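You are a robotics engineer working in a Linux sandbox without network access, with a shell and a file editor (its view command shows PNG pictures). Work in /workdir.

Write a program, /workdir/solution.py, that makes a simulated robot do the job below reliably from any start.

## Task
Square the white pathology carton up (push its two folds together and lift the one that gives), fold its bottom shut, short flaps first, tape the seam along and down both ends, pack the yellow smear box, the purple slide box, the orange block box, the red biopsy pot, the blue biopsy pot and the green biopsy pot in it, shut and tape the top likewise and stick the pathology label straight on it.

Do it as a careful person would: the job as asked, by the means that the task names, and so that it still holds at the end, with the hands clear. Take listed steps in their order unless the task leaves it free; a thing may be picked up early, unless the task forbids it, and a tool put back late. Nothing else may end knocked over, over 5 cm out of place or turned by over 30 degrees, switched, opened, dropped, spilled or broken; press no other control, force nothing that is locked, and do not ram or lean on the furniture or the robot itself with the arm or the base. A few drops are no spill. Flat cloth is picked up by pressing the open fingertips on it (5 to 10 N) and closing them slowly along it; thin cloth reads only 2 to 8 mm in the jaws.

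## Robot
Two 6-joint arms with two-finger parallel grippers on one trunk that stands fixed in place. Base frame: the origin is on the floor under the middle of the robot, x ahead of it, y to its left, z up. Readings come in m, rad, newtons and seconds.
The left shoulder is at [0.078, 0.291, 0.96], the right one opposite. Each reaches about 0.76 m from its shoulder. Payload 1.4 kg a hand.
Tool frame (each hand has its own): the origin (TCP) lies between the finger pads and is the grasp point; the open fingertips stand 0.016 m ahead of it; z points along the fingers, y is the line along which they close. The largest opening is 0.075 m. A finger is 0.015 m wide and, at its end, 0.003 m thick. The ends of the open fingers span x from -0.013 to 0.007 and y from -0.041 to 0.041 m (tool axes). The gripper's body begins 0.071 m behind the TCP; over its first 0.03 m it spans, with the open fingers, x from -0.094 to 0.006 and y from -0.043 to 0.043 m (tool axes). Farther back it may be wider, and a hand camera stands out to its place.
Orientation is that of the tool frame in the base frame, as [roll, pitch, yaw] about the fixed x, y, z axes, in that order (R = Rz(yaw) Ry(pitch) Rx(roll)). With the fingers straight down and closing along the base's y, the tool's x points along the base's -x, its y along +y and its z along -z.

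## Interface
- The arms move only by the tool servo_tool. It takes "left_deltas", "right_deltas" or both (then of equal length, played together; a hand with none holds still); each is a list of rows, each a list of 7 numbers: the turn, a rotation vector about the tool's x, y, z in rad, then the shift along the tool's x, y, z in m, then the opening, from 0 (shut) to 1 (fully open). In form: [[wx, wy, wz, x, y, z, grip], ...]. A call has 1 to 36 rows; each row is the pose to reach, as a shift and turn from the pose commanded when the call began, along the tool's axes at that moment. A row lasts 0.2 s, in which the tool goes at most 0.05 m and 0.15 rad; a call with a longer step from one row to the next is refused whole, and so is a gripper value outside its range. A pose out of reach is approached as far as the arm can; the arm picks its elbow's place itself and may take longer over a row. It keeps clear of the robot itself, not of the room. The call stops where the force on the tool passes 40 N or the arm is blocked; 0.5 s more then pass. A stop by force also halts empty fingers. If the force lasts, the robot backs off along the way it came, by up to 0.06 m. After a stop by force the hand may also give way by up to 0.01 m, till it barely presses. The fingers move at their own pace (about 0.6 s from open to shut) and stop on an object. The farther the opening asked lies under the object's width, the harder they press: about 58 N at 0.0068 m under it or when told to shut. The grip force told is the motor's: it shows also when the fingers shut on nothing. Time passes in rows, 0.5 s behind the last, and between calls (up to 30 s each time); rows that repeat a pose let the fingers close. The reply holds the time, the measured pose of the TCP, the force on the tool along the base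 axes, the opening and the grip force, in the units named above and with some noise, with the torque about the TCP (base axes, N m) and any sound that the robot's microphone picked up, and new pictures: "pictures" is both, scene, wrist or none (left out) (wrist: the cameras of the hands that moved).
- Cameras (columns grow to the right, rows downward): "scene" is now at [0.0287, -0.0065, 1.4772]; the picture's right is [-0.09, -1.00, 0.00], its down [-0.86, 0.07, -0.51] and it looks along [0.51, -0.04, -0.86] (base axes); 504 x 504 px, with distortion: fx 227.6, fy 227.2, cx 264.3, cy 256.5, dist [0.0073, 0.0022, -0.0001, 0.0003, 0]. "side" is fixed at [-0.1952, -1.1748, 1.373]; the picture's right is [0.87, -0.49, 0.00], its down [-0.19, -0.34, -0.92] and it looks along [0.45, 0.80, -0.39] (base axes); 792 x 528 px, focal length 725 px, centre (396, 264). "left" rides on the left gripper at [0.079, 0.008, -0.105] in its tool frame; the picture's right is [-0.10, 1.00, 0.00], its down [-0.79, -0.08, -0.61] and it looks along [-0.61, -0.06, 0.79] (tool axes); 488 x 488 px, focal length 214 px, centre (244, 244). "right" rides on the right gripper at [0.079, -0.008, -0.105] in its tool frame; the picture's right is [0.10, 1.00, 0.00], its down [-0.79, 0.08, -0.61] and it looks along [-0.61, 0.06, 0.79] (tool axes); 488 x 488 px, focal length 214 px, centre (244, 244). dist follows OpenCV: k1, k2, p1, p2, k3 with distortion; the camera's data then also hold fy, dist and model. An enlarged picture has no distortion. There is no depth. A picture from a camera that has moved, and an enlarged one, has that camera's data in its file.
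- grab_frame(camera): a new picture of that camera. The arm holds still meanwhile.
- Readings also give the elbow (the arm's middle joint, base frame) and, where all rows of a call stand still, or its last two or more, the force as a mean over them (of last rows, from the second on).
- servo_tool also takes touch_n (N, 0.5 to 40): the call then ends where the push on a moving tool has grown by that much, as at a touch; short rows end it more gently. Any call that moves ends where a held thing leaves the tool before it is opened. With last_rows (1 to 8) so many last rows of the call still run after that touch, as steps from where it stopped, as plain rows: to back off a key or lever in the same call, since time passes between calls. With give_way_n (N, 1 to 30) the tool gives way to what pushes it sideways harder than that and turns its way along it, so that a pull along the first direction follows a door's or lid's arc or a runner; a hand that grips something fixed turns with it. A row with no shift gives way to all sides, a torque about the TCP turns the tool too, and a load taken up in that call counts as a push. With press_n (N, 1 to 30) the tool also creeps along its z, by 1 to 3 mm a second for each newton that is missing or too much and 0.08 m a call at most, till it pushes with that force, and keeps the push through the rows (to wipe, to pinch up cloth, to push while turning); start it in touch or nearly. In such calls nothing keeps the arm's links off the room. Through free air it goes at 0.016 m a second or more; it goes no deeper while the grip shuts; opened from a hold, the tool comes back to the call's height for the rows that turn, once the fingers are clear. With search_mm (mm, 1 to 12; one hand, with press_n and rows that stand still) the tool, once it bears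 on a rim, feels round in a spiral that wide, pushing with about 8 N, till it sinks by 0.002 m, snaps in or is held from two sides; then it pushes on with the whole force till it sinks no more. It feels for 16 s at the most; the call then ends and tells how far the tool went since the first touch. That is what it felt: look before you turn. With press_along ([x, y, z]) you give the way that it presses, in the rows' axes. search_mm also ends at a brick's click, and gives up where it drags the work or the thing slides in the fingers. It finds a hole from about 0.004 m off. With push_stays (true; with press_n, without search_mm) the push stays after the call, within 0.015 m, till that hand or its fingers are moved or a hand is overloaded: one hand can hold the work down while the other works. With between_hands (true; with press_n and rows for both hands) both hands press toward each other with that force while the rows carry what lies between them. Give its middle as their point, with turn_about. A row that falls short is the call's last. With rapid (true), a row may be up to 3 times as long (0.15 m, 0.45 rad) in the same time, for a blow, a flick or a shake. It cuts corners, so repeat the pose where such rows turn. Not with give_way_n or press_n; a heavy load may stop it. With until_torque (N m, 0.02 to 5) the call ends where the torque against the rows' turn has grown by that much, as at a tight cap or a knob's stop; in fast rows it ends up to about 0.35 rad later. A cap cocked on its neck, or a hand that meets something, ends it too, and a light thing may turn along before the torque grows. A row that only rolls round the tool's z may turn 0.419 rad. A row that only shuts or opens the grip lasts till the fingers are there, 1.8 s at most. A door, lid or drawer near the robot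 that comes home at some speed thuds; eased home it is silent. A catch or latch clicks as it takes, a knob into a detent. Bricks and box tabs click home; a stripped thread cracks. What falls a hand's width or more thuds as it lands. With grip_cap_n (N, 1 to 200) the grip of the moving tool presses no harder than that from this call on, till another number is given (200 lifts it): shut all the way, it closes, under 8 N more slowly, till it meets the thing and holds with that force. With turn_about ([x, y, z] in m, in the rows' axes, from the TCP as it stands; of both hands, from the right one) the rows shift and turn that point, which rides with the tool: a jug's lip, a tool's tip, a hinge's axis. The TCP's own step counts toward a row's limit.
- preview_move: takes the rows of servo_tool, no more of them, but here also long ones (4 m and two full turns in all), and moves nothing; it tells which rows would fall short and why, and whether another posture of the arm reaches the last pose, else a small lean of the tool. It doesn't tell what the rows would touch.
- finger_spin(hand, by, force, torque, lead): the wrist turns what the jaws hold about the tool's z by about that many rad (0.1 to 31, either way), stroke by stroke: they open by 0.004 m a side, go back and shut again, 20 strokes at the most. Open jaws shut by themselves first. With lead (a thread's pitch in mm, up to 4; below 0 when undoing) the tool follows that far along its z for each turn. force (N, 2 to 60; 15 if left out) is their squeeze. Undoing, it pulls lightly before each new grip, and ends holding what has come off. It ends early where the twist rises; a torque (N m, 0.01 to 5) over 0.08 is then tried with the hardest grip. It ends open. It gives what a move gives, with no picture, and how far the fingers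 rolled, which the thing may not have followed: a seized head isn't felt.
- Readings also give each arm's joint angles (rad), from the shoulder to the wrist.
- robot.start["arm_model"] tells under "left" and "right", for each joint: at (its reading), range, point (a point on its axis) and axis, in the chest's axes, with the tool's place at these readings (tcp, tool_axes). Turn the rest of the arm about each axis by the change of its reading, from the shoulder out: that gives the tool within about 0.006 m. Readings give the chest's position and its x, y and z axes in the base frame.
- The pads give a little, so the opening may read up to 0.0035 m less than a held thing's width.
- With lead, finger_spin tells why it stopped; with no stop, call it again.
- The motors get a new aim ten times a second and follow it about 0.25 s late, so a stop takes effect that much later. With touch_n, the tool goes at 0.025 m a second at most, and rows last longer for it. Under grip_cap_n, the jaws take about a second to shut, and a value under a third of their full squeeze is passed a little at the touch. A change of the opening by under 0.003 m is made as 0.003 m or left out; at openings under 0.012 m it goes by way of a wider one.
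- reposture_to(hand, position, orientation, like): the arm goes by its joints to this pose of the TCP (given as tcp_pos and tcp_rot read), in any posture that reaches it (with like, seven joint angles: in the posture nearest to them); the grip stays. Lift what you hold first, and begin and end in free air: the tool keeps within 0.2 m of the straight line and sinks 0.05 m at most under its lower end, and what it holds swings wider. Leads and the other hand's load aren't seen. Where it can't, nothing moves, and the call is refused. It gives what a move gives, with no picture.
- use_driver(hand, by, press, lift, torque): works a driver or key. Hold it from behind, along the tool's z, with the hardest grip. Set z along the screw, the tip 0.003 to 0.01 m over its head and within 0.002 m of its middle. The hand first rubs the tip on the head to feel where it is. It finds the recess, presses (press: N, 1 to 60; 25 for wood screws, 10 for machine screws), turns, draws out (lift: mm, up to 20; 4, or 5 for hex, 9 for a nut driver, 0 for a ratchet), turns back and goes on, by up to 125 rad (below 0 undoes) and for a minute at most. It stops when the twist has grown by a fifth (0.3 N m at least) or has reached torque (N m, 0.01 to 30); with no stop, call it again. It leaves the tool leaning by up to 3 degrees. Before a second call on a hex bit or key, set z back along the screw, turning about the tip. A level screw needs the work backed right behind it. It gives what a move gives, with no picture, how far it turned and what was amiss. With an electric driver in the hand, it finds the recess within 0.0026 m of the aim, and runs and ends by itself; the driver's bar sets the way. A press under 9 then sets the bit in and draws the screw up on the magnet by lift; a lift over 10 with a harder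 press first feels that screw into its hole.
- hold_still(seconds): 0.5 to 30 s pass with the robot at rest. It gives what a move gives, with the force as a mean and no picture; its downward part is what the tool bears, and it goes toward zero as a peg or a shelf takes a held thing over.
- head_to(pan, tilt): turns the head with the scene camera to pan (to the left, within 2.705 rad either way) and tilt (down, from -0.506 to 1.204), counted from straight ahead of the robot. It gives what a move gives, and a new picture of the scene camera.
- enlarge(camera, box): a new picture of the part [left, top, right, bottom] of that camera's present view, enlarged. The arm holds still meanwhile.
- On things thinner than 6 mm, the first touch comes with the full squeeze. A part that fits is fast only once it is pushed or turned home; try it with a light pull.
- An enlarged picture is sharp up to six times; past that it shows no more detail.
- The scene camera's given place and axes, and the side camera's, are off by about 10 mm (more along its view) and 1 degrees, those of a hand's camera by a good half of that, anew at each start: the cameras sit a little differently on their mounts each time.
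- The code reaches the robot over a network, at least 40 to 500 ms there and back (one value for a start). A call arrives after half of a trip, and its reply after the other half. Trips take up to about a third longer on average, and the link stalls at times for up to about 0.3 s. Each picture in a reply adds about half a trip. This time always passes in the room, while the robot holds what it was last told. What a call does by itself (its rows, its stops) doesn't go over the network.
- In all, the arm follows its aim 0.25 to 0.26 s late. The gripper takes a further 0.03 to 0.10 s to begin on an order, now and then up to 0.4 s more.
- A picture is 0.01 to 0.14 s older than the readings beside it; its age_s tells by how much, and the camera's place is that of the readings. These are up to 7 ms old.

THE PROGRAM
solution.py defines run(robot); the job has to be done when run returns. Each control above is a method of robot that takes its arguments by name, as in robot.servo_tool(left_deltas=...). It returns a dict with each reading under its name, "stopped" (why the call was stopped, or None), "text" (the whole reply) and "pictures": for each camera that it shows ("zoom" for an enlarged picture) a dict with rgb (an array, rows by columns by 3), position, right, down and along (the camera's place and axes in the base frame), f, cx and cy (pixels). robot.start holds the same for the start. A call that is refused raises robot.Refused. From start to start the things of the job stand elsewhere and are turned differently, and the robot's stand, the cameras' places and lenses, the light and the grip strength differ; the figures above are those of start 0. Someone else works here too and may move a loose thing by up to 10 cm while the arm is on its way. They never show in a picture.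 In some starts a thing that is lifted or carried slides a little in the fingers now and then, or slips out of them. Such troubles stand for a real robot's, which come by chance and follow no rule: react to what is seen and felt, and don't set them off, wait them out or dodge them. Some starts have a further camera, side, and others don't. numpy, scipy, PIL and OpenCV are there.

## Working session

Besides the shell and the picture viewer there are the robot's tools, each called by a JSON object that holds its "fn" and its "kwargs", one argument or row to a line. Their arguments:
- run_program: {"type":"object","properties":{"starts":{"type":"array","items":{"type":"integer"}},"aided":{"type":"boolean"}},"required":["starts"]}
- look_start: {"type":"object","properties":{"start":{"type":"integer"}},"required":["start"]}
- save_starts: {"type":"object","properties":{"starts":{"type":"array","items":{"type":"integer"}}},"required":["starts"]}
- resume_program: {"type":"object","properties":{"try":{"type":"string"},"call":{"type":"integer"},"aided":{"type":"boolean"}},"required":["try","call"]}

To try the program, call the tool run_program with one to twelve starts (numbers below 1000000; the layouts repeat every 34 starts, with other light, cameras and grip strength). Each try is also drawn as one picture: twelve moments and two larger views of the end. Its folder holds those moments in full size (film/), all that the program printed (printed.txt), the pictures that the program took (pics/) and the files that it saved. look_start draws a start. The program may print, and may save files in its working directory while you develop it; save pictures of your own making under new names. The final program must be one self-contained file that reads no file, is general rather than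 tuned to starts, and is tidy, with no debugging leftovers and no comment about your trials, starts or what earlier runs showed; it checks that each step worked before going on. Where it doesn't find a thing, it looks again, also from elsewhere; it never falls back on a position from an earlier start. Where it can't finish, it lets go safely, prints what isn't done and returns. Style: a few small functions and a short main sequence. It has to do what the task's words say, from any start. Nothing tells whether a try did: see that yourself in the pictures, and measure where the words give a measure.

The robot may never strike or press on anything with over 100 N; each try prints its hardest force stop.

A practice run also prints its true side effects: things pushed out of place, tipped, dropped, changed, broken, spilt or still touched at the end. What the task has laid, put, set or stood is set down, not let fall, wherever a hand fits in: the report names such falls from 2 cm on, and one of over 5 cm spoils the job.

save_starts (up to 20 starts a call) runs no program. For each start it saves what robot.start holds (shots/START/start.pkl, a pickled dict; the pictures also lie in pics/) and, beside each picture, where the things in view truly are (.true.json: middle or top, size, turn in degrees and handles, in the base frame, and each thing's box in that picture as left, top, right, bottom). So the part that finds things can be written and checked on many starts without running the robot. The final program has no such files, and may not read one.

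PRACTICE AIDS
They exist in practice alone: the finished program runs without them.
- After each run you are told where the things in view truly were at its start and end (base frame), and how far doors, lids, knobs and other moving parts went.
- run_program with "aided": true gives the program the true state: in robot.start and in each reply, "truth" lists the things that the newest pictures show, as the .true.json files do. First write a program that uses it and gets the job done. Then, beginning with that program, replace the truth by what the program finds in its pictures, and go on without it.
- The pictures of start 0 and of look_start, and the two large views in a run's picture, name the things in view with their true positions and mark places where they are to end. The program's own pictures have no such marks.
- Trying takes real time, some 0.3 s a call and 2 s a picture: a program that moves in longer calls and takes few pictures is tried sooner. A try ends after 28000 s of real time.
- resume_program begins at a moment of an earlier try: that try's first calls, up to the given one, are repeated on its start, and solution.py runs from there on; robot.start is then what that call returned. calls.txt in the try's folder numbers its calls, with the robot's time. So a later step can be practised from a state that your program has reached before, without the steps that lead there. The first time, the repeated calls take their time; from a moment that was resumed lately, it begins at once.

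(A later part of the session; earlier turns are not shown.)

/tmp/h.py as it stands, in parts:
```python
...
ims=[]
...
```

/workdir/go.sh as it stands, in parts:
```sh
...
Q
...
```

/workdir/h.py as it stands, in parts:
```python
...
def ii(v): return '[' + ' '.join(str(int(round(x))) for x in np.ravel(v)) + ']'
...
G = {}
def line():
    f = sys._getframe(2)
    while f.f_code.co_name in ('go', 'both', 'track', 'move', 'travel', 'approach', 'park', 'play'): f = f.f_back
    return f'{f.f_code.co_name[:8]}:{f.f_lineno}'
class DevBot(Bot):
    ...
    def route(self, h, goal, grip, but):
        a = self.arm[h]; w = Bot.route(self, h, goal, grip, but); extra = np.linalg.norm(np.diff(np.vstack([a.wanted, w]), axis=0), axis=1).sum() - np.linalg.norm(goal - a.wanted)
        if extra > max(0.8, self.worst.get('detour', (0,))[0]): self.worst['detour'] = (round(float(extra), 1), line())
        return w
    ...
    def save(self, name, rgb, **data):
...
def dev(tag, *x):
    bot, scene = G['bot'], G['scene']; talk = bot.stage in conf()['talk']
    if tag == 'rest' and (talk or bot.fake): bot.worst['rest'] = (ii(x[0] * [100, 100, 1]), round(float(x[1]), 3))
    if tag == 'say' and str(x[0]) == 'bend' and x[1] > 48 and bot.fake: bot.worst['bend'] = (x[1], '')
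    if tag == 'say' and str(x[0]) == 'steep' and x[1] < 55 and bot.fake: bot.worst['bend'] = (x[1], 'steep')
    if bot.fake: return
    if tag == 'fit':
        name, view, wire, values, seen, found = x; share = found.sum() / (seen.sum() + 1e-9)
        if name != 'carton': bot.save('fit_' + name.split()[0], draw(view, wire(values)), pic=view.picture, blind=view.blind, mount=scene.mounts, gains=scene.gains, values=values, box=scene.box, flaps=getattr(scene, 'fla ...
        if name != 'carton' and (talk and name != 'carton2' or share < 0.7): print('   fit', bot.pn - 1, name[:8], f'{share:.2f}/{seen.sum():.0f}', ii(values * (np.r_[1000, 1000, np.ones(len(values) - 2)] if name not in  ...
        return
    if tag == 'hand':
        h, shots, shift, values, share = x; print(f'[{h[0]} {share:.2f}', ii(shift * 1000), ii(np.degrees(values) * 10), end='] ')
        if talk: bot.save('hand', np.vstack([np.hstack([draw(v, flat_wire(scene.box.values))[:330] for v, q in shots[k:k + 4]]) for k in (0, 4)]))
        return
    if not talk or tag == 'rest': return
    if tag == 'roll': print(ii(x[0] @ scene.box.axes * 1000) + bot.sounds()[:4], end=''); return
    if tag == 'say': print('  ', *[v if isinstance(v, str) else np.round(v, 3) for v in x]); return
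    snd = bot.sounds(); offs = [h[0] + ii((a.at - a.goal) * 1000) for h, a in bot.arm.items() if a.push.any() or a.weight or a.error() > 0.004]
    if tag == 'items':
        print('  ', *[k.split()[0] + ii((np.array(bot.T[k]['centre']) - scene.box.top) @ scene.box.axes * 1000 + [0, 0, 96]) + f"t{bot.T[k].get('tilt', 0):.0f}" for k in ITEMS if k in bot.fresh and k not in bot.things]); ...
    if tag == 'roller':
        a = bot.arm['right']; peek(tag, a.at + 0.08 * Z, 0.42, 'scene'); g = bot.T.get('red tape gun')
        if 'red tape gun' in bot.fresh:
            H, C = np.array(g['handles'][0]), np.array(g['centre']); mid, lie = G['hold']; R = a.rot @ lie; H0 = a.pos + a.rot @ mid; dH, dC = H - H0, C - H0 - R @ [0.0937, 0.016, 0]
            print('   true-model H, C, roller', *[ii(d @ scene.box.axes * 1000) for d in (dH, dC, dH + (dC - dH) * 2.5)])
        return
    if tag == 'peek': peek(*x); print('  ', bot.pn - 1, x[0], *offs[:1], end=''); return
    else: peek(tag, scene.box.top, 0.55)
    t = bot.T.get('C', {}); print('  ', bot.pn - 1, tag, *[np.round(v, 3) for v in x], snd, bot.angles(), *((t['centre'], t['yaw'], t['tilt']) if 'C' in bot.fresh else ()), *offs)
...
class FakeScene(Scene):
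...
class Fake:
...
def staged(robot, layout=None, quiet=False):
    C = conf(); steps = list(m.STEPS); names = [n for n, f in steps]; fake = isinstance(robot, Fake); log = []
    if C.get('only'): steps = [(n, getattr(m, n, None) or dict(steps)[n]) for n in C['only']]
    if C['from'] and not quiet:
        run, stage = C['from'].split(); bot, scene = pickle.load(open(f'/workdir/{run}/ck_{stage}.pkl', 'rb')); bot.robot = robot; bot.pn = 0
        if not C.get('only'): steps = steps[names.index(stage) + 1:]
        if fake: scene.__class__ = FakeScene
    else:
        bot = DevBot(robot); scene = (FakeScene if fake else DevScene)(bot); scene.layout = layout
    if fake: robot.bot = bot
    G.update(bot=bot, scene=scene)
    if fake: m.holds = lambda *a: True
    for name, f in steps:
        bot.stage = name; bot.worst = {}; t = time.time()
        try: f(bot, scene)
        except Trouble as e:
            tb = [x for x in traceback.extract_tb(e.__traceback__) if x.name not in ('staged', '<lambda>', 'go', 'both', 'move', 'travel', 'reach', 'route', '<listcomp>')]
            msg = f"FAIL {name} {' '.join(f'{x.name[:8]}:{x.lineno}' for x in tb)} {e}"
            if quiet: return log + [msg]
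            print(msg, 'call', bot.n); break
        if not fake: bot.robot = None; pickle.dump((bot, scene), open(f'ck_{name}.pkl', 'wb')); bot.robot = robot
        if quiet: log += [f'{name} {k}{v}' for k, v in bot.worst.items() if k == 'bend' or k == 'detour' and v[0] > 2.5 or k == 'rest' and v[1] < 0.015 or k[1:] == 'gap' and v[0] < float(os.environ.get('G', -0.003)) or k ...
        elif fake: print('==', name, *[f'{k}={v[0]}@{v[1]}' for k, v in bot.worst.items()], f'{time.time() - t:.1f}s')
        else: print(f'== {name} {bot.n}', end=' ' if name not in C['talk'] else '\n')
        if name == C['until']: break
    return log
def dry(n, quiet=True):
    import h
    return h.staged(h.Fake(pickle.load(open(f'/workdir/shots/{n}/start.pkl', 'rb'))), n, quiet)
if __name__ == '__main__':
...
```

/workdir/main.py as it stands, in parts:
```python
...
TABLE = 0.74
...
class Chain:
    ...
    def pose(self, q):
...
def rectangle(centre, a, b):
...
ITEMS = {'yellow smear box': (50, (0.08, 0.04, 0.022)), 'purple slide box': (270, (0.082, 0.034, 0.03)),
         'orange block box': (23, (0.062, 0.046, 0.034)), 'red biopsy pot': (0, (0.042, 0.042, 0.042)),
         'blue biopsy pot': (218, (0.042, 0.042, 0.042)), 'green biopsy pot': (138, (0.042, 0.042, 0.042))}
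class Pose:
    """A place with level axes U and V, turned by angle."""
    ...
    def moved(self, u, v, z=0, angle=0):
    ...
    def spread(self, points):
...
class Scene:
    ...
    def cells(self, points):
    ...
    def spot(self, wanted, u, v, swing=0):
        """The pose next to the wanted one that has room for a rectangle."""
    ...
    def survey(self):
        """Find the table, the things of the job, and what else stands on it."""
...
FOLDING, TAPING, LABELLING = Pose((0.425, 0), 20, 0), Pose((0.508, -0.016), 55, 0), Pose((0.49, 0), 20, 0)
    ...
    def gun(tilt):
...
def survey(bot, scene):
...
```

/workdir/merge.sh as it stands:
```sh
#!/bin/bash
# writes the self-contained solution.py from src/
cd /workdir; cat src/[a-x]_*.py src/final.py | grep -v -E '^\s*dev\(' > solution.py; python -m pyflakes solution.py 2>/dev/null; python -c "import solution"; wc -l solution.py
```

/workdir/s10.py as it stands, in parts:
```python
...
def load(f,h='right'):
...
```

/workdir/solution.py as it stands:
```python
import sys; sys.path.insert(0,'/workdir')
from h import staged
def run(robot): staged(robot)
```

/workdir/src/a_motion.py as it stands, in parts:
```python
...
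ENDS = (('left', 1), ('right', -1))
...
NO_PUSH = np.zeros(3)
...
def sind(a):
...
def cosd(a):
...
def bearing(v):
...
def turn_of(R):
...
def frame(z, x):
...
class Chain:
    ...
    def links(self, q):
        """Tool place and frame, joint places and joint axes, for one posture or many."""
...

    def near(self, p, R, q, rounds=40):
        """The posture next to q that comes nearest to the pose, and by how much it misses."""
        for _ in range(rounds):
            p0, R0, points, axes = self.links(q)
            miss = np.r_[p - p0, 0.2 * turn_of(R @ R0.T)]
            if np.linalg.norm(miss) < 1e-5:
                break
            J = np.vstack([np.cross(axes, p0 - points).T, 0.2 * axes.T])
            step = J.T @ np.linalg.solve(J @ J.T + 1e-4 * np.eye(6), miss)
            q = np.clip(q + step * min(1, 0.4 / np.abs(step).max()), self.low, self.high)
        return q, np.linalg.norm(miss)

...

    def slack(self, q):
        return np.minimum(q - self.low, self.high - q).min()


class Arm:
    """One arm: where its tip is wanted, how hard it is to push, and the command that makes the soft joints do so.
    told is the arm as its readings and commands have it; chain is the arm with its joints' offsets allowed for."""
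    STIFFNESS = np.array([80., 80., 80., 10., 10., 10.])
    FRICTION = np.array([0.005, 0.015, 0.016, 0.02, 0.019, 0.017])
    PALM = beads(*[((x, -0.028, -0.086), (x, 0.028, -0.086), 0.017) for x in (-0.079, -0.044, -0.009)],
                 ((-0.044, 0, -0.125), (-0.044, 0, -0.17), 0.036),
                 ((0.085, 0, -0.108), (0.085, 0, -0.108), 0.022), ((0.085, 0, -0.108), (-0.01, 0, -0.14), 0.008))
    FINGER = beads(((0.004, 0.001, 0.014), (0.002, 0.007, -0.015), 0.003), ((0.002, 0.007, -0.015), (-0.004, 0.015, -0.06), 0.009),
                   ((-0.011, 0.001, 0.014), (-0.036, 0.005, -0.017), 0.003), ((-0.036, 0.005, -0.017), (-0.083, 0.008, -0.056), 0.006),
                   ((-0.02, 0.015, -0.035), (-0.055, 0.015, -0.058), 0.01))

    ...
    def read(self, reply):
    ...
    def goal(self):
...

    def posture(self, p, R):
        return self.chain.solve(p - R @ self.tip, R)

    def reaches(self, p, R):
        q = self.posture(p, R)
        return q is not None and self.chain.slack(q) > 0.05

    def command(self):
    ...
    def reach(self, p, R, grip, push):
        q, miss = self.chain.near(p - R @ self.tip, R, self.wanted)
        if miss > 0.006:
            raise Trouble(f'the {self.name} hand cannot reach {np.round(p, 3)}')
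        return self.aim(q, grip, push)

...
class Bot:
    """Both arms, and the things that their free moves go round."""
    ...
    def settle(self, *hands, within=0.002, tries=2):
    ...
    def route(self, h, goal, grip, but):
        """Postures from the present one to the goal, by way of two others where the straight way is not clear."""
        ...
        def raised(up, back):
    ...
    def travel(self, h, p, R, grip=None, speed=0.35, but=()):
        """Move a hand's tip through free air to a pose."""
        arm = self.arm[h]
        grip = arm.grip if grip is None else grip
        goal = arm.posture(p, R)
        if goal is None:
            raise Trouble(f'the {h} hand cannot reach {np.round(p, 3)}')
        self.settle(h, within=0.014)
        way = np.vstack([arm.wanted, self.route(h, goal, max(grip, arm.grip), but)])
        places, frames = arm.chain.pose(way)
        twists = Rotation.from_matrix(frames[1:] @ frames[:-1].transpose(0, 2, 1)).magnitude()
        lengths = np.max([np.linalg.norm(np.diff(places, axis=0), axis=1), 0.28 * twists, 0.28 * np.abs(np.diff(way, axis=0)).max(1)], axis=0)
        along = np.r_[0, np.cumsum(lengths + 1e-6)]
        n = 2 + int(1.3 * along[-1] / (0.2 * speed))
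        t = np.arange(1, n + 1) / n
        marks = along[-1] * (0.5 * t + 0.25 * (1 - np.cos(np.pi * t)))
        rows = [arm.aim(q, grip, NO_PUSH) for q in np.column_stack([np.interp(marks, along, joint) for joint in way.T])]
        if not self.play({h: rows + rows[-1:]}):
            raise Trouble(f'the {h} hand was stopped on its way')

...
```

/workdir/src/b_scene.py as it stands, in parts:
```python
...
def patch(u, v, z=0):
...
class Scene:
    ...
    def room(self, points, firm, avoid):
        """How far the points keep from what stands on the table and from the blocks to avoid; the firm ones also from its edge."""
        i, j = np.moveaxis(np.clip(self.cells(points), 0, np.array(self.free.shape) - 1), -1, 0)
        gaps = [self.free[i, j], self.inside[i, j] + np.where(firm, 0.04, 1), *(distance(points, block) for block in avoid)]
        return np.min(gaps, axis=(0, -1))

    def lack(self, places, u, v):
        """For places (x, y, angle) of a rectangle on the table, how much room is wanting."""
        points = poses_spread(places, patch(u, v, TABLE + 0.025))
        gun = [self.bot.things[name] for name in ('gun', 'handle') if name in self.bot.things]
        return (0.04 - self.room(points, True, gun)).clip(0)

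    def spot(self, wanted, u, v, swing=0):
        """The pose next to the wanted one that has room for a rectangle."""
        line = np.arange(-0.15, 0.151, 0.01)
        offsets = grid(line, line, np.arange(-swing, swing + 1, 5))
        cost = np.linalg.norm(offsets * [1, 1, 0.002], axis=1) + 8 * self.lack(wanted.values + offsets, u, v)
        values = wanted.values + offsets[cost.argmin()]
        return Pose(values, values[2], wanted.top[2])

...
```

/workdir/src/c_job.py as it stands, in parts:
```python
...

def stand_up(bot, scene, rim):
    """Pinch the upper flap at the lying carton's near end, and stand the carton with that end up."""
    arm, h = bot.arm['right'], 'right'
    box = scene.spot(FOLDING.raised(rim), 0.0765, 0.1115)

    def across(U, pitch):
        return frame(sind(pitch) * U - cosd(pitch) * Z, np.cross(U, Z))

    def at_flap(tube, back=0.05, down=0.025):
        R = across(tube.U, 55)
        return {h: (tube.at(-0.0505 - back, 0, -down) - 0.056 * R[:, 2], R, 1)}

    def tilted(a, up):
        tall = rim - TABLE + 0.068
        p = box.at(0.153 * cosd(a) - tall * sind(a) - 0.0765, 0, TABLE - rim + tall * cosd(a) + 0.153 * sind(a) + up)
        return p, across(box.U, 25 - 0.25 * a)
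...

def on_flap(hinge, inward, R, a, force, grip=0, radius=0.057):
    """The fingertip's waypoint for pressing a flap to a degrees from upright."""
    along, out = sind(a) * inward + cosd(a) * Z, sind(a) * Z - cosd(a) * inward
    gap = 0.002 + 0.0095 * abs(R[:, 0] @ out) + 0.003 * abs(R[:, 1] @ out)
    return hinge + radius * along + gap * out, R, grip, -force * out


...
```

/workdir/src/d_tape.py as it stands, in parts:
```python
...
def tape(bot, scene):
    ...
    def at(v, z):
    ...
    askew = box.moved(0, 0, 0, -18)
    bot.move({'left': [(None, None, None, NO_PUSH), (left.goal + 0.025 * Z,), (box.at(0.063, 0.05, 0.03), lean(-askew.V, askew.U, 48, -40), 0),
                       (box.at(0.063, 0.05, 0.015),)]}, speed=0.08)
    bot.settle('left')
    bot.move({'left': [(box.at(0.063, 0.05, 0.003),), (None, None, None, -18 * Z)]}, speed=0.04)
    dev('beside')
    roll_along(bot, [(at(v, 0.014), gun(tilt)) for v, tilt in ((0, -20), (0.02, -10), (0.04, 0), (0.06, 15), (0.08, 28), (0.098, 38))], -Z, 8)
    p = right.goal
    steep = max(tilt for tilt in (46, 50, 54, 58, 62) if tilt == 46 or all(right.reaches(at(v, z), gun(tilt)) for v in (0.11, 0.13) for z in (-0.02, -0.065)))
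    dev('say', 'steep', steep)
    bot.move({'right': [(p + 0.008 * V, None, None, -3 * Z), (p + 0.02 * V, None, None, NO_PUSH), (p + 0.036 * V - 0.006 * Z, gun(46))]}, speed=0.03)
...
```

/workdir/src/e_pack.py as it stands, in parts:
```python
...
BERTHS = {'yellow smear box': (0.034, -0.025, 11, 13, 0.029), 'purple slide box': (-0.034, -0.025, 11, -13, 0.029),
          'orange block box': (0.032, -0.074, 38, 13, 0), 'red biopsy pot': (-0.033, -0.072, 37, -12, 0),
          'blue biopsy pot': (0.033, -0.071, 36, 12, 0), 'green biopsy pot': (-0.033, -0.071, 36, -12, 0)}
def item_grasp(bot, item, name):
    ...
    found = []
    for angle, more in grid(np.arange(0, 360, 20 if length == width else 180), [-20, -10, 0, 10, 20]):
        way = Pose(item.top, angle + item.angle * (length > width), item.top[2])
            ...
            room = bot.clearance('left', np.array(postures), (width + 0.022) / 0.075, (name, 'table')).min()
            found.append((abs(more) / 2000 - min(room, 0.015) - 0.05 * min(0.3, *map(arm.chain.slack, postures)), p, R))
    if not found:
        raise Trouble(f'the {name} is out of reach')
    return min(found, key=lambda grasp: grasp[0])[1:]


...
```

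```bash
cd /workdir
time CUT=260 TAIL=40 G=-0.008 ./go.sh "" rub "" all
```

```text
1 | shorts2 rgap(-0.009, plough:1174)
2 | square rgap(-0.014, square_u:1083) | shorts2 rgap(-0.009, plough:1170)
4 | shorts2 rgap(-0.009, plough:1170)
5 | FAIL square square_u:1106 the right hand cannot reach [0.445 0.136 0.877]
6 | square rgap(-0.02, square_u:1083)
11 | FAIL shorts fold_sho:1188 plough:1174 the left hand cannot reach [0.434 0.016 0.953]
12 | gunturn detour(3.1, lay_gun:1376)
13 | shorts2 rgap(-0.009, plough:1170)
16 | FAIL square square_u:1079 approach:1041 the left hand cannot reach [0.627 0.113 0.793]
17 | shorts2 rgap(-0.009, plough:1170)
18 | shorts2 rgap(-0.009, plough:1170)
19 | slide rgap(-0.009, slide_fl:1063) | gunturn detour(3.1, lay_gun:1376) | peel bend(64, )
20 | FAIL square square_u:1106 the right hand cannot reach [0.416 0.16  0.866]
22 | square rgap(-0.012, square_u:1083)
23 | FAIL stand stand_up:1139 the right hand cannot reach [ 0.509 -0.036  1.053]
25 | FAIL pack pack:1569 take_ite:1522 approach:1040 over:1518 item_gra:1506 the purple slide box is out of reach
26 | FAIL stand stand_up:1144 the right hand cannot reach [0.443 0.057 1.034]
29 | square rgap(-0.02, square_u:1083) | FAIL stand stand_up:1143 the right hand cannot reach [0.547 0.006 0.98 ]
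30 | FAIL stand stand_up:1139 the right hand cannot reach [0.311 0.153 0.991]
32 | gunturn rest([24 -46 62], 0.008)
33 | FAIL pack pack:1569 take_ite:1522 approach:1040 over:1518 item_gra:1506 the purple slide box is out of reach
real	5m15.310s
user	9m22.432s
sys	0m3.337s
```

```bash
cd /workdir; cat mkfake.py | head -40; cat > t21.py <<'E'
import h, pickle, sys, numpy as np
from main import *
from PIL import Image
def px(p): return np.round(np.stack([(0.75-p[...,1]),(0.9-p[...,0])],-1)/0.004).astype(np.int32)
def rect(img,pose,u,v,col): cv2.polylines(img,[px(pose.spread(rectangle((0,0,0),(u,0,0),(0,v,0))))],True,col,1)
ims=[]
for n in map(int,sys.argv[1:]):
    rob=h.Fake(pickle.load(open(f'shots/{n}/start.pkl','rb'))); bot=h.DevBot(rob); rob.bot=bot; sc=h.FakeScene(bot); sc.layout=n; h.G.update(bot=bot,scene=sc); sc.survey()
    P=np.stack(np.meshgrid(0.9-0.004*np.arange(195),0.75-0.004*np.arange(375),indexing='ij'),-1); i,j=np.moveaxis(np.clip(sc.cells(P),0,np.array(sc.free.shape)-1),-1,0)
    img=np.where((sc.inside[i,j]>0)[...,None],np.where((sc.free[i,j]>0)[...,None],[200,230,200],[90,90,90]),[255,255,255]).astype(np.uint8).copy()
    rect(img,sc.box,.127,.186,(0,0,0)); rect(img,sc.gun.moved(.16,.016),.088,.063,(255,0,0)); rect(img,sc.gun,.07,.011,(255,0,0)); rect(img,sc.label,.057,.038,(255,255,255))
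    for k,it in sc.items.items(): rect(img,it,ITEMS[k][1][0]/2,ITEMS[k][1][1]/2,(255,200,0))
    a=sc.spot(Pose((0.42,0),5,TABLE),0.11,0.2,25); rect(img,a,.127,.186,(0,0,255)); b=sc.spot(FOLDING,.0765,.1115); rect(img,b,.0765,.1115,(255,0,255))
    cv2.putText(img,f'{n} {h.ii(a.values*[100,100,1])} {h.ii(b.values*[100,100,1])}',(3,190),0,0.45,(0,0,0)); ims.append(img)
while len(ims)%4: ims.append(ims[0]*0)
Image.fromarray(np.vstack([np.hstack(ims[k:k+4]) for k in range(0,len(ims),4)])).save('v/a.png')
E
python t21.py 5 11 16 20 23 26 29 30 25 33 6 2 && echo ok
```

```text
"""approximate survey results for all layouts, from the start pictures"""
from t4 import *
import lay, os
os.makedirs('fake',exist_ok=True); imgs=[]
for n in range(34):
    start=pickle.load(open(f'shots/{n}/start.pkl','rb')); st=start['pictures']['scene']; K=np.array([[st['f'],0,st['cx']-.5],[0,st['fy'],st['cy']-.5],[0,0,1]])
    bot=Bot(type('R',(),{'start':start})); T=lay.truth(n); sc=Scene(bot); sc.note=lambda *a:None
    pic=dict(st,rgb=cv2.undistort(st['rgb'],K,np.array(st['dist']))); v=sc.view(pic)
    def plat(x): v.place(x); return outline(rectangle([0.0426,0,0.854],[0.1216,0,0],[0,0.4354,0])),NOP
    sc.mount=fit(plat,np.zeros(6),[.02]*3+[.03]*3,[v],(12,8,5,3,3))[0]; v=sc.view(pic)
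    mid=sc.plan(v,TABLE)[70:150,100:320]; sc.gains=np.array([137,168,157])/np.median(mid[hued(mid,145,45,0.09)],0); v=sc.view(pic); plan=sc.plan(v,TABLE)
    hidden=~v.shows((sc.GRID+TABLE*Z).reshape(-1,3)).reshape(plan.shape[:2])
    green=cv2.morphologyEx((hued(plan,155,28,0.1)&~hued(plan,155,28,0.4)).astype(np.uint8),cv2.MORPH_OPEN,np.ones((3,3)))
    cnt,parts,stats,_=cv2.connectedComponentsWithStats(green); green=np.isin(parts,1+np.where(stats[1:,4]>1200)[0]).astype(np.uint8)
    table=cv2.fillConvexPoly(np.zeros_like(green),cv2.convexHull(cv2.findNonZero(green)),1)
    table=cv2.fillConvexPoly(table,cv2.boxPoints(cv2.minAreaRect(cv2.findNonZero(table))).astype(np.int32),1)>0
    c=T.get('C'); c2=T['C inside']; sc.expect_box(Pose(c['centre'],c['yaw']+90,TABLE).moved(0,-0.075) if c else Pose(c2['top'],c2['yaw']+90,TABLE).moved(0.0445,-0.075)); l=T['pathology label']; lab=Pose(l['centre'],l['yaw']+90,0.815)
    red=(hued(sc.plan(v,0.775),2,13,0.45)&(sc.GRID[...,1]<sc.box.top[1]-0.1)&(sc.GRID[...,1]>lab.top[1])&table&(sc.GRID[...,0]<0.6)).astype(np.uint8)
    red=cv2.morphologyEx(red,cv2.MORPH_OPEN,np.ones((3,3))); Q=sc.GRID[red>0][:,:2]
    if len(Q)<12: Q=np.array([[lab.top[0]-0.15+t,lab.top[1]+0.14] for t in np.arange(0,.1,.004)])
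    Q=Q[Q[:,0]<Q[:,0].min()+0.11]; d=np.linalg.svd(Q-Q.mean(0))[2][0]; d*=np.sign(d[0])
    if np.ptp(Q[:,0])<0.05 or d[0]<0.85: d=np.array([1.,0])
    e=Q.mean(0)+d*((Q-Q.mean(0))@d).min(); best=(len(Q),np.r_[e+0.06*d,bearing(d)]); g=T.get('red tape gun')
    if g: best=(0,np.r_[g['handles'][0][:2],g['yaw']])
    sc.expect_gun(Pose(best[1],best[1][2],0.769)); items={k:Pose(T[k]['centre'],T[k]['yaw'],0.744+ITEMS[k][1][2]) for k in ITEMS if k in T}
    G=green|(hidden&(sc.GRID[...,0]<0.68))
    def paint(block,val,pad=0.012):
        centre,axes,half=block; corners=centre+(np.array(list(np.ndindex(2,2,2)))*2-1)*(half+pad)@axes.T
        cv2.fillConvexPoly(G,cv2.convexHull(sc.cells(v.on_level(v.project(corners),TABLE))[:,::-1].copy()),val)
    for k in('carton','gun','handle'): paint(bot.things[k],1)
    G=cv2.morphologyEx(G,cv2.MORPH_CLOSE,np.ones((5,5))); paint(lab.moved(.025,0).block(.06,.06,-.075,0),0,0)
    pts=np.array([p.top for p in items.values()]); tr=T.get('specimen tray'); 
    if tr is None: d=np.linalg.svd(pts[:,:2]-pts[:,:2].mean(0))[2]; tr={'centre':pts.mean(0),'yaw':bearing(d[1])}
    paint(Pose(tr['centre'],tr['yaw'],TABLE).block(.1,.14,0,.012),0,0)
    D=dict(box=sc.box,gun=sc.gun,label=lab,items=items,free=sc.depth(G|~table),inside=sc.depth(table)); pickle.dump(D,open(f'fake/{n}.pkl','wb'))
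    im=np.ascontiguousarray((plan*(0.35+0.65*((D['free']>0)&table)[...,None])).clip(0,255).astype(np.uint8))
    for a,b in gun_wire(sc.gun.values)[0]: cv2.line(im,*(tuple(int(q) for q in sc.cells(p)[::-1]) for p in(a,b)),(255,0,255))
    im=np.ascontiguousarray(im[:170][::-1,::-1]); cv2.putText(im,f'{n} {len(items)} {best[0]:.1f}',(2,14),0,.5,(255,255,0)); imgs.append(im)
sheet(imgs,6,0.6)
ok
```

View /workdir/v/a.png

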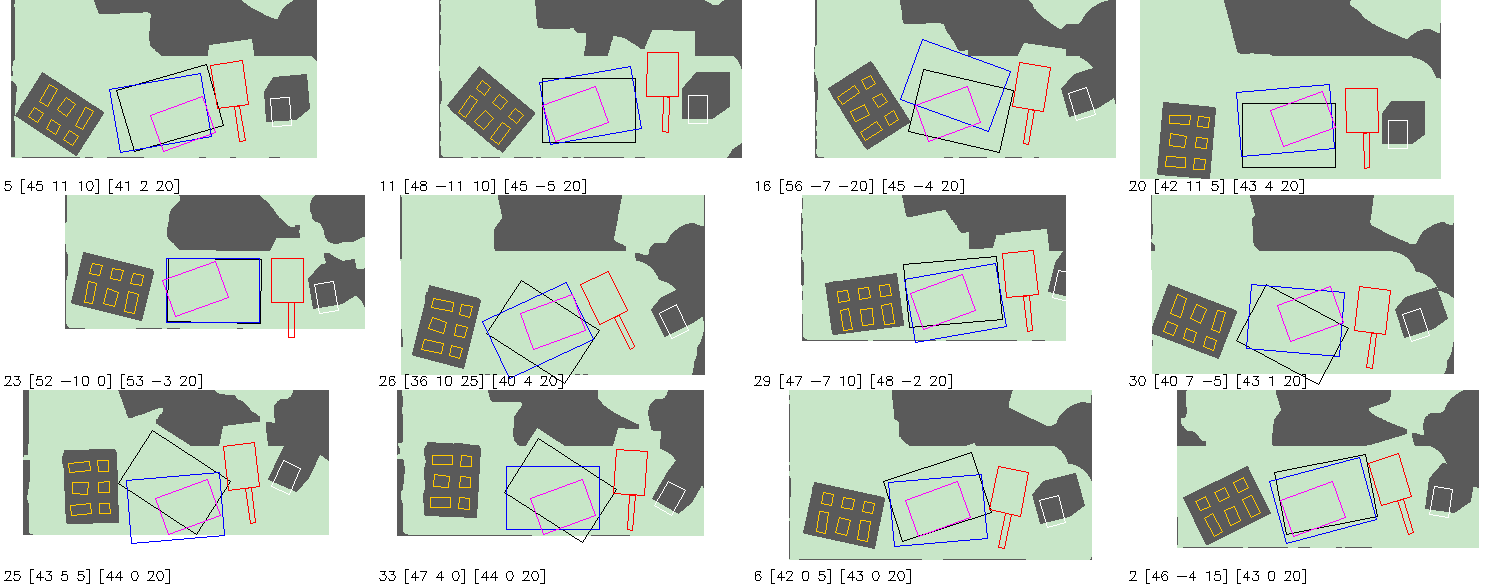

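```bash
cd /workdir; python - <<'E'
s=open('src/a_motion.py').read()
i=s.index("    def near(self, p, R, q, rounds=40):"); j=s.index("    def slack(self, q):")
s=s[:i]+'''    def near(self, p, R, q, rounds=40, tip=NO_PUSH, margin=0):
        """The posture next to q that comes nearest to a pose of the tip, and by how much it misses; the turn gives way first."""
        low, high = self.low + margin, self.high - margin
        for _ in range(rounds):
            p0, R0, points, axes = self.links(q)
            p0 = p0 + R0 @ tip
            miss = np.r_[p - p0, 0.03 * turn_of(R @ R0.T)]
            J = np.vstack([np.cross(axes, p0 - points).T, 0.03 * axes.T])
            J *= np.where(J.T @ miss > 0, q < high, q > low)
            step = J.T @ np.linalg.solve(J @ J.T + 2e-5 * np.eye(6), miss)
            q = np.clip(q + step * 0.4 / max(0.4, np.abs(step).max()), low, high)
            if np.abs(step).max() < 1e-4:
                break
        return q, np.linalg.norm(miss)

    def solve(self, p, R, tip=NO_PUSH, most=1e-4):
        """A posture for a pose of the tip, or None."""
        facing = np.radians(bearing(p - R @ (tip + [0.044, 0, 0.15]) - self.points[0])) * self.axes[0][2]
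        found = []
        for roll in (0, -1.6, 1.6):
            found.append(self.near(p, R, np.array([facing, 0.4, 1.4, 0.6, 1.57, roll]), 25, tip, 0.04))
            if found[-1][1] < 1e-4:
                break
        q, miss = min(found, key=lambda result: result[1])
        return q if miss < most else None

'''+s[j:]
s=s.replace('''    def posture(self, p, R):
        return self.chain.solve(p - R @ self.tip, R)

    def reaches(self, p, R):
        q = self.posture(p, R)
        return q is not None and self.chain.slack(q) > 0.05
''','''    def posture(self, p, R, most=1e-4):
        return self.chain.solve(p, R, self.tip, most)

    def reaches(self, *poses):
        return all(self.posture(*pose[:2]) is not None for pose in poses)
''')
s=s.replace('''        q, miss = self.chain.near(p - R @ self.tip, R, self.wanted)
        if miss > 0.006:''','''        q, miss = self.chain.near(p, R, self.wanted, tip=self.tip, margin=0.04)
        dev('miss', self.name, miss)
        if miss > self.MISS:''')
s=s.replace("    STIFFNESS = np.array([80.","    MISS = 0.008\n    STIFFNESS = np.array([80.")
s=s.replace("        goal = arm.posture(p, R)\n        if goal is None:","        goal = arm.posture(p, R, arm.MISS)\n        if goal is None:")
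s=s.replace("        self.settle(h, within=0.014)\n","        dev('miss', h, 0.03 * np.linalg.norm(turn_of(R.T @ arm.chain.pose(goal)[1])))\n        self.settle(h, within=0.014)\n")
open('src/a_motion.py','w').write(s)

s=open('src/d_tape.py').read()
s=s.replace("all(right.reaches(at(v, z), gun(tilt)) for v in (0.11, 0.13) for z in (-0.02, -0.065)))","right.reaches((at(0.11, -0.065), gun(tilt)), (at(0.13, -0.02), gun(tilt))))")
open('src/d_tape.py','w').write(s)

s=open('src/c_job.py').read()
i=s.index("def stand_up"); j=s.index("def on_flap")
s=s[:i]+'''def stand_up(bot, scene, rim):
    """Pinch the upper flap at the lying carton's near end, and stand the carton with that end up."""
    h = 'left' if scene.box.top[1] > 0.12 else 'right'
    arm, box = bot.arm[h], scene.spot(FOLDING.raised(rim), 0.0765, 0.1115, 15)

    def across(U, pitch):
        return frame(sind(pitch) * U - cosd(pitch) * Z, dict(ENDS)[h] * np.cross(Z, U))
'''+s[s.index("\n    def at_flap(tube"):]
open('src/c_job.py','w').write(s)

s=open('src/b_scene.py').read()
s=s.replace('''        return (0.04 - self.room(points, True, gun)).clip(0)''','''        return (0.035 - self.room(points, (np.abs(patch(1, 1)[:, 1]) < 0.6), gun)).clip(0)''')
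s=s.replace("cost = np.linalg.norm(offsets * [1, 1, 0.002], axis=1) + 8 * self.lack(","cost = 12 * ((offsets * [1.3, 1, 0.0025]) ** 2).sum(1) + 8 * self.lack(")
s=s.replace("self.inside[i, j] + np.where(firm, 0.04, 1)","self.inside[i, j] + np.where(firm, 0.035, 1)")
open('src/b_scene.py','w').write(s)

s=open('src/e_pack.py').read()
s=s.replace("[-20, -10, 0, 10, 20]):","[-20, -10, 0, 10, 20, 27, 34]):").replace("found.append((abs(more) / 2000 -","found.append((more ** 2 / 30000 -")
s=s.replace("    return min(found, key=lambda grasp: grasp[0])[1:]","    dev('more', name, min(found, key=lambda grasp: grasp[0]))\n    return min(found, key=lambda grasp: grasp[0])[1:]")
open('src/e_pack.py','w').write(s)

s=open('h.py').read()
s=s.replace("""    if tag == 'rest' and""","""    if tag == 'miss':
        if x[1] / 0.03 * 57.3 > max(3, bot.worst.get('dev', (0,))[0]): bot.worst['dev'] = (round(x[1] / 0.03 * 57.3), x[0][0] + line(3))
        return
    if tag == 'more':
        more = round(np.degrees(np.arccos(-x[1][2][2, 2])) * np.sign(-x[1][2][2, 0]) - BERTHS[x[0]][2])
        if abs(more) > 10: bot.worst['more ' + x[0][:3]] = (more, '')
        return
    if tag == 'rest' and""")
s=s.replace("def line():\n    f = sys._getframe(2)","def line(up=2):\n    f = sys._getframe(up)").replace("'park', 'play'): f","'park', 'play', '<listcomp>', 'settle'): f")
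s=s.replace("if k == 'bend' or","if k in ('bend', 'dev') or k.startswith('more') or")
s=s.replace("""        a = self.arm[h]; w = Bot.route(""","""        if os.environ.get('NOROUTE'): return goal[None]
        a = self.arm[h]; w = Bot.route(""")
s=s.replace("""        if quiet: log += [""","""        if quiet: log += [""").replace("f'{name} {k}{v}'","f'{name} {k}={v[0]}@{v[1]}'")
open('h.py','w').write(s)
E
time NOROUTE=1 CUT=300 TAIL=40 G=-0.008 S=0 ./go.sh "" rub "" all
```

```text
1 | pack more yel=-20@ | shorts2 rgap=-0.009@plough:1182
2 | shorts2 rgap=-0.009@plough:1178
3 | stand dev=11@rstand_up:1147
4 | shorts2 rgap=-0.009@plough:1178
5 | FAIL stand stand_up:1147 the left hand cannot reach [0.399 0.014 1.053]
6 | square rgap=-0.02@square_u:1091
13 | shorts2 rgap=-0.009@plough:1178
15 | FAIL stand stand_up:1147 the left hand cannot reach [0.397 0.015 1.05 ]
17 | shorts2 rgap=-0.009@plough:1178
18 | shorts2 rgap=-0.009@plough:1178
19 | slide rgap=-0.009@slide_fl:1071 | FAIL stand stand_up:1147 the left hand cannot reach [0.409 0.004 1.053]
20 | FAIL stand stand_up:1147 the left hand cannot reach [0.409 0.026 1.053]
21 | pack more yel=-20@
22 | square rgap=-0.012@square_u:1091
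23 | FAIL stand stand_up:1147 the right hand cannot reach [ 0.458 -0.003  1.05 ]
25 | FAIL stand stand_up:1147 the left hand cannot reach [0.398 0.012 1.05 ]
26 | FAIL stand stand_up:1147 the left hand cannot reach [0.374 0.039 1.05 ]
28 | square lgap=-0.038@square_u:1113 | shorts2 rgap=-0.009@plough:1182
29 | FAIL stand stand_up:1147 the right hand cannot reach [ 0.429 -0.011  1.053]
30 | FAIL stand stand_up:1147 the left hand cannot reach [0.399 0.013 1.05 ]
31 | pack more ora=-20@
32 | FAIL stand stand_up:1147 the left hand cannot reach [0.396 0.012 1.05 ]
33 | FAIL pack pack:1578 take_ite:1531 approach:1048 over:1527 item_gra:1514 the purple slide box is out of reach
real	4m17.183s
user	7m49.383s
sys	0m3.678s
```

```bash
cd /workdir && ls && wc -l src/*.py && cat go.sh merge.sh
```

```text
__pycache__
body.py
build.sh
cnt
collect.py
conf.json
dev.py
dry.sh
e1.py
e2.py
e3.py
e4.py
e5.py
e6.py
fake
go.sh
h.py
kin.py
lay.py
main.py
merge.sh
mkfake.py
mot.py
off.py
old_src7
old_src8
pics
rect.py
resume.txt
runs
s1.py
s10.py
s2.py
s3.py
s4.py
s5.py
s6.py
s7.py
s8.py
s9.py
sheet.sh
sheetn.sh
shots
solution.py
src
start0
t1.py
t10.py
t11.py
t12.py
t13.py
t14.py
t15.py
t16.py
t17.py
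t18.py
t19.py
t2.py
t20.py
t21.py
t3.py
t4.py
t5.py
t6.py
t7.py
t8.py
t9.py
tools_m.py
use.sh
v
vt.py
  413 src/a_motion.py
  150 src/b_eyes.py
  472 src/b_scene.py
  310 src/c_job.py
  145 src/d_tape.py
   90 src/e_pack.py
   80 src/f_label.py
   36 src/final.py
   20 src/z_main.py
 1716 total
#!/bin/bash
# go.sh "runs/N stage"|"" until "talk,stages" [start|all]: build, configure the dev stub, dry run; ONLY=a,b picks the steps
cd /workdir; ./build.sh; export OMP_NUM_THREADS=1 OPENBLAS_NUM_THREADS=1
printf "import sys; sys.path.insert(0,'/workdir')\nfrom h import staged\ndef run(robot): staged(robot)\n" > solution.py
python - "$1" "$2" "$3" "$ONLY" <<'Q'
import sys,json; json.dump({'from':sys.argv[1],'until':sys.argv[2],'talk':sys.argv[3].split(','),'only':[s for s in sys.argv[4].split(',') if s]},open('/workdir/conf.json','w'))
Q
[ "$4" = none ] || python h.py $4 2>&1 | tail -${TAIL:-36} | cut -c1-${CUT:-220}
#!/bin/bash
# writes the self-contained solution.py from src/
cd /workdir; cat src/[a-x]_*.py src/final.py | grep -v -E '^\s*dev\(' > solution.py; python -m pyflakes solution.py 2>/dev/null; python -c "import solution"; wc -l solution.py
```

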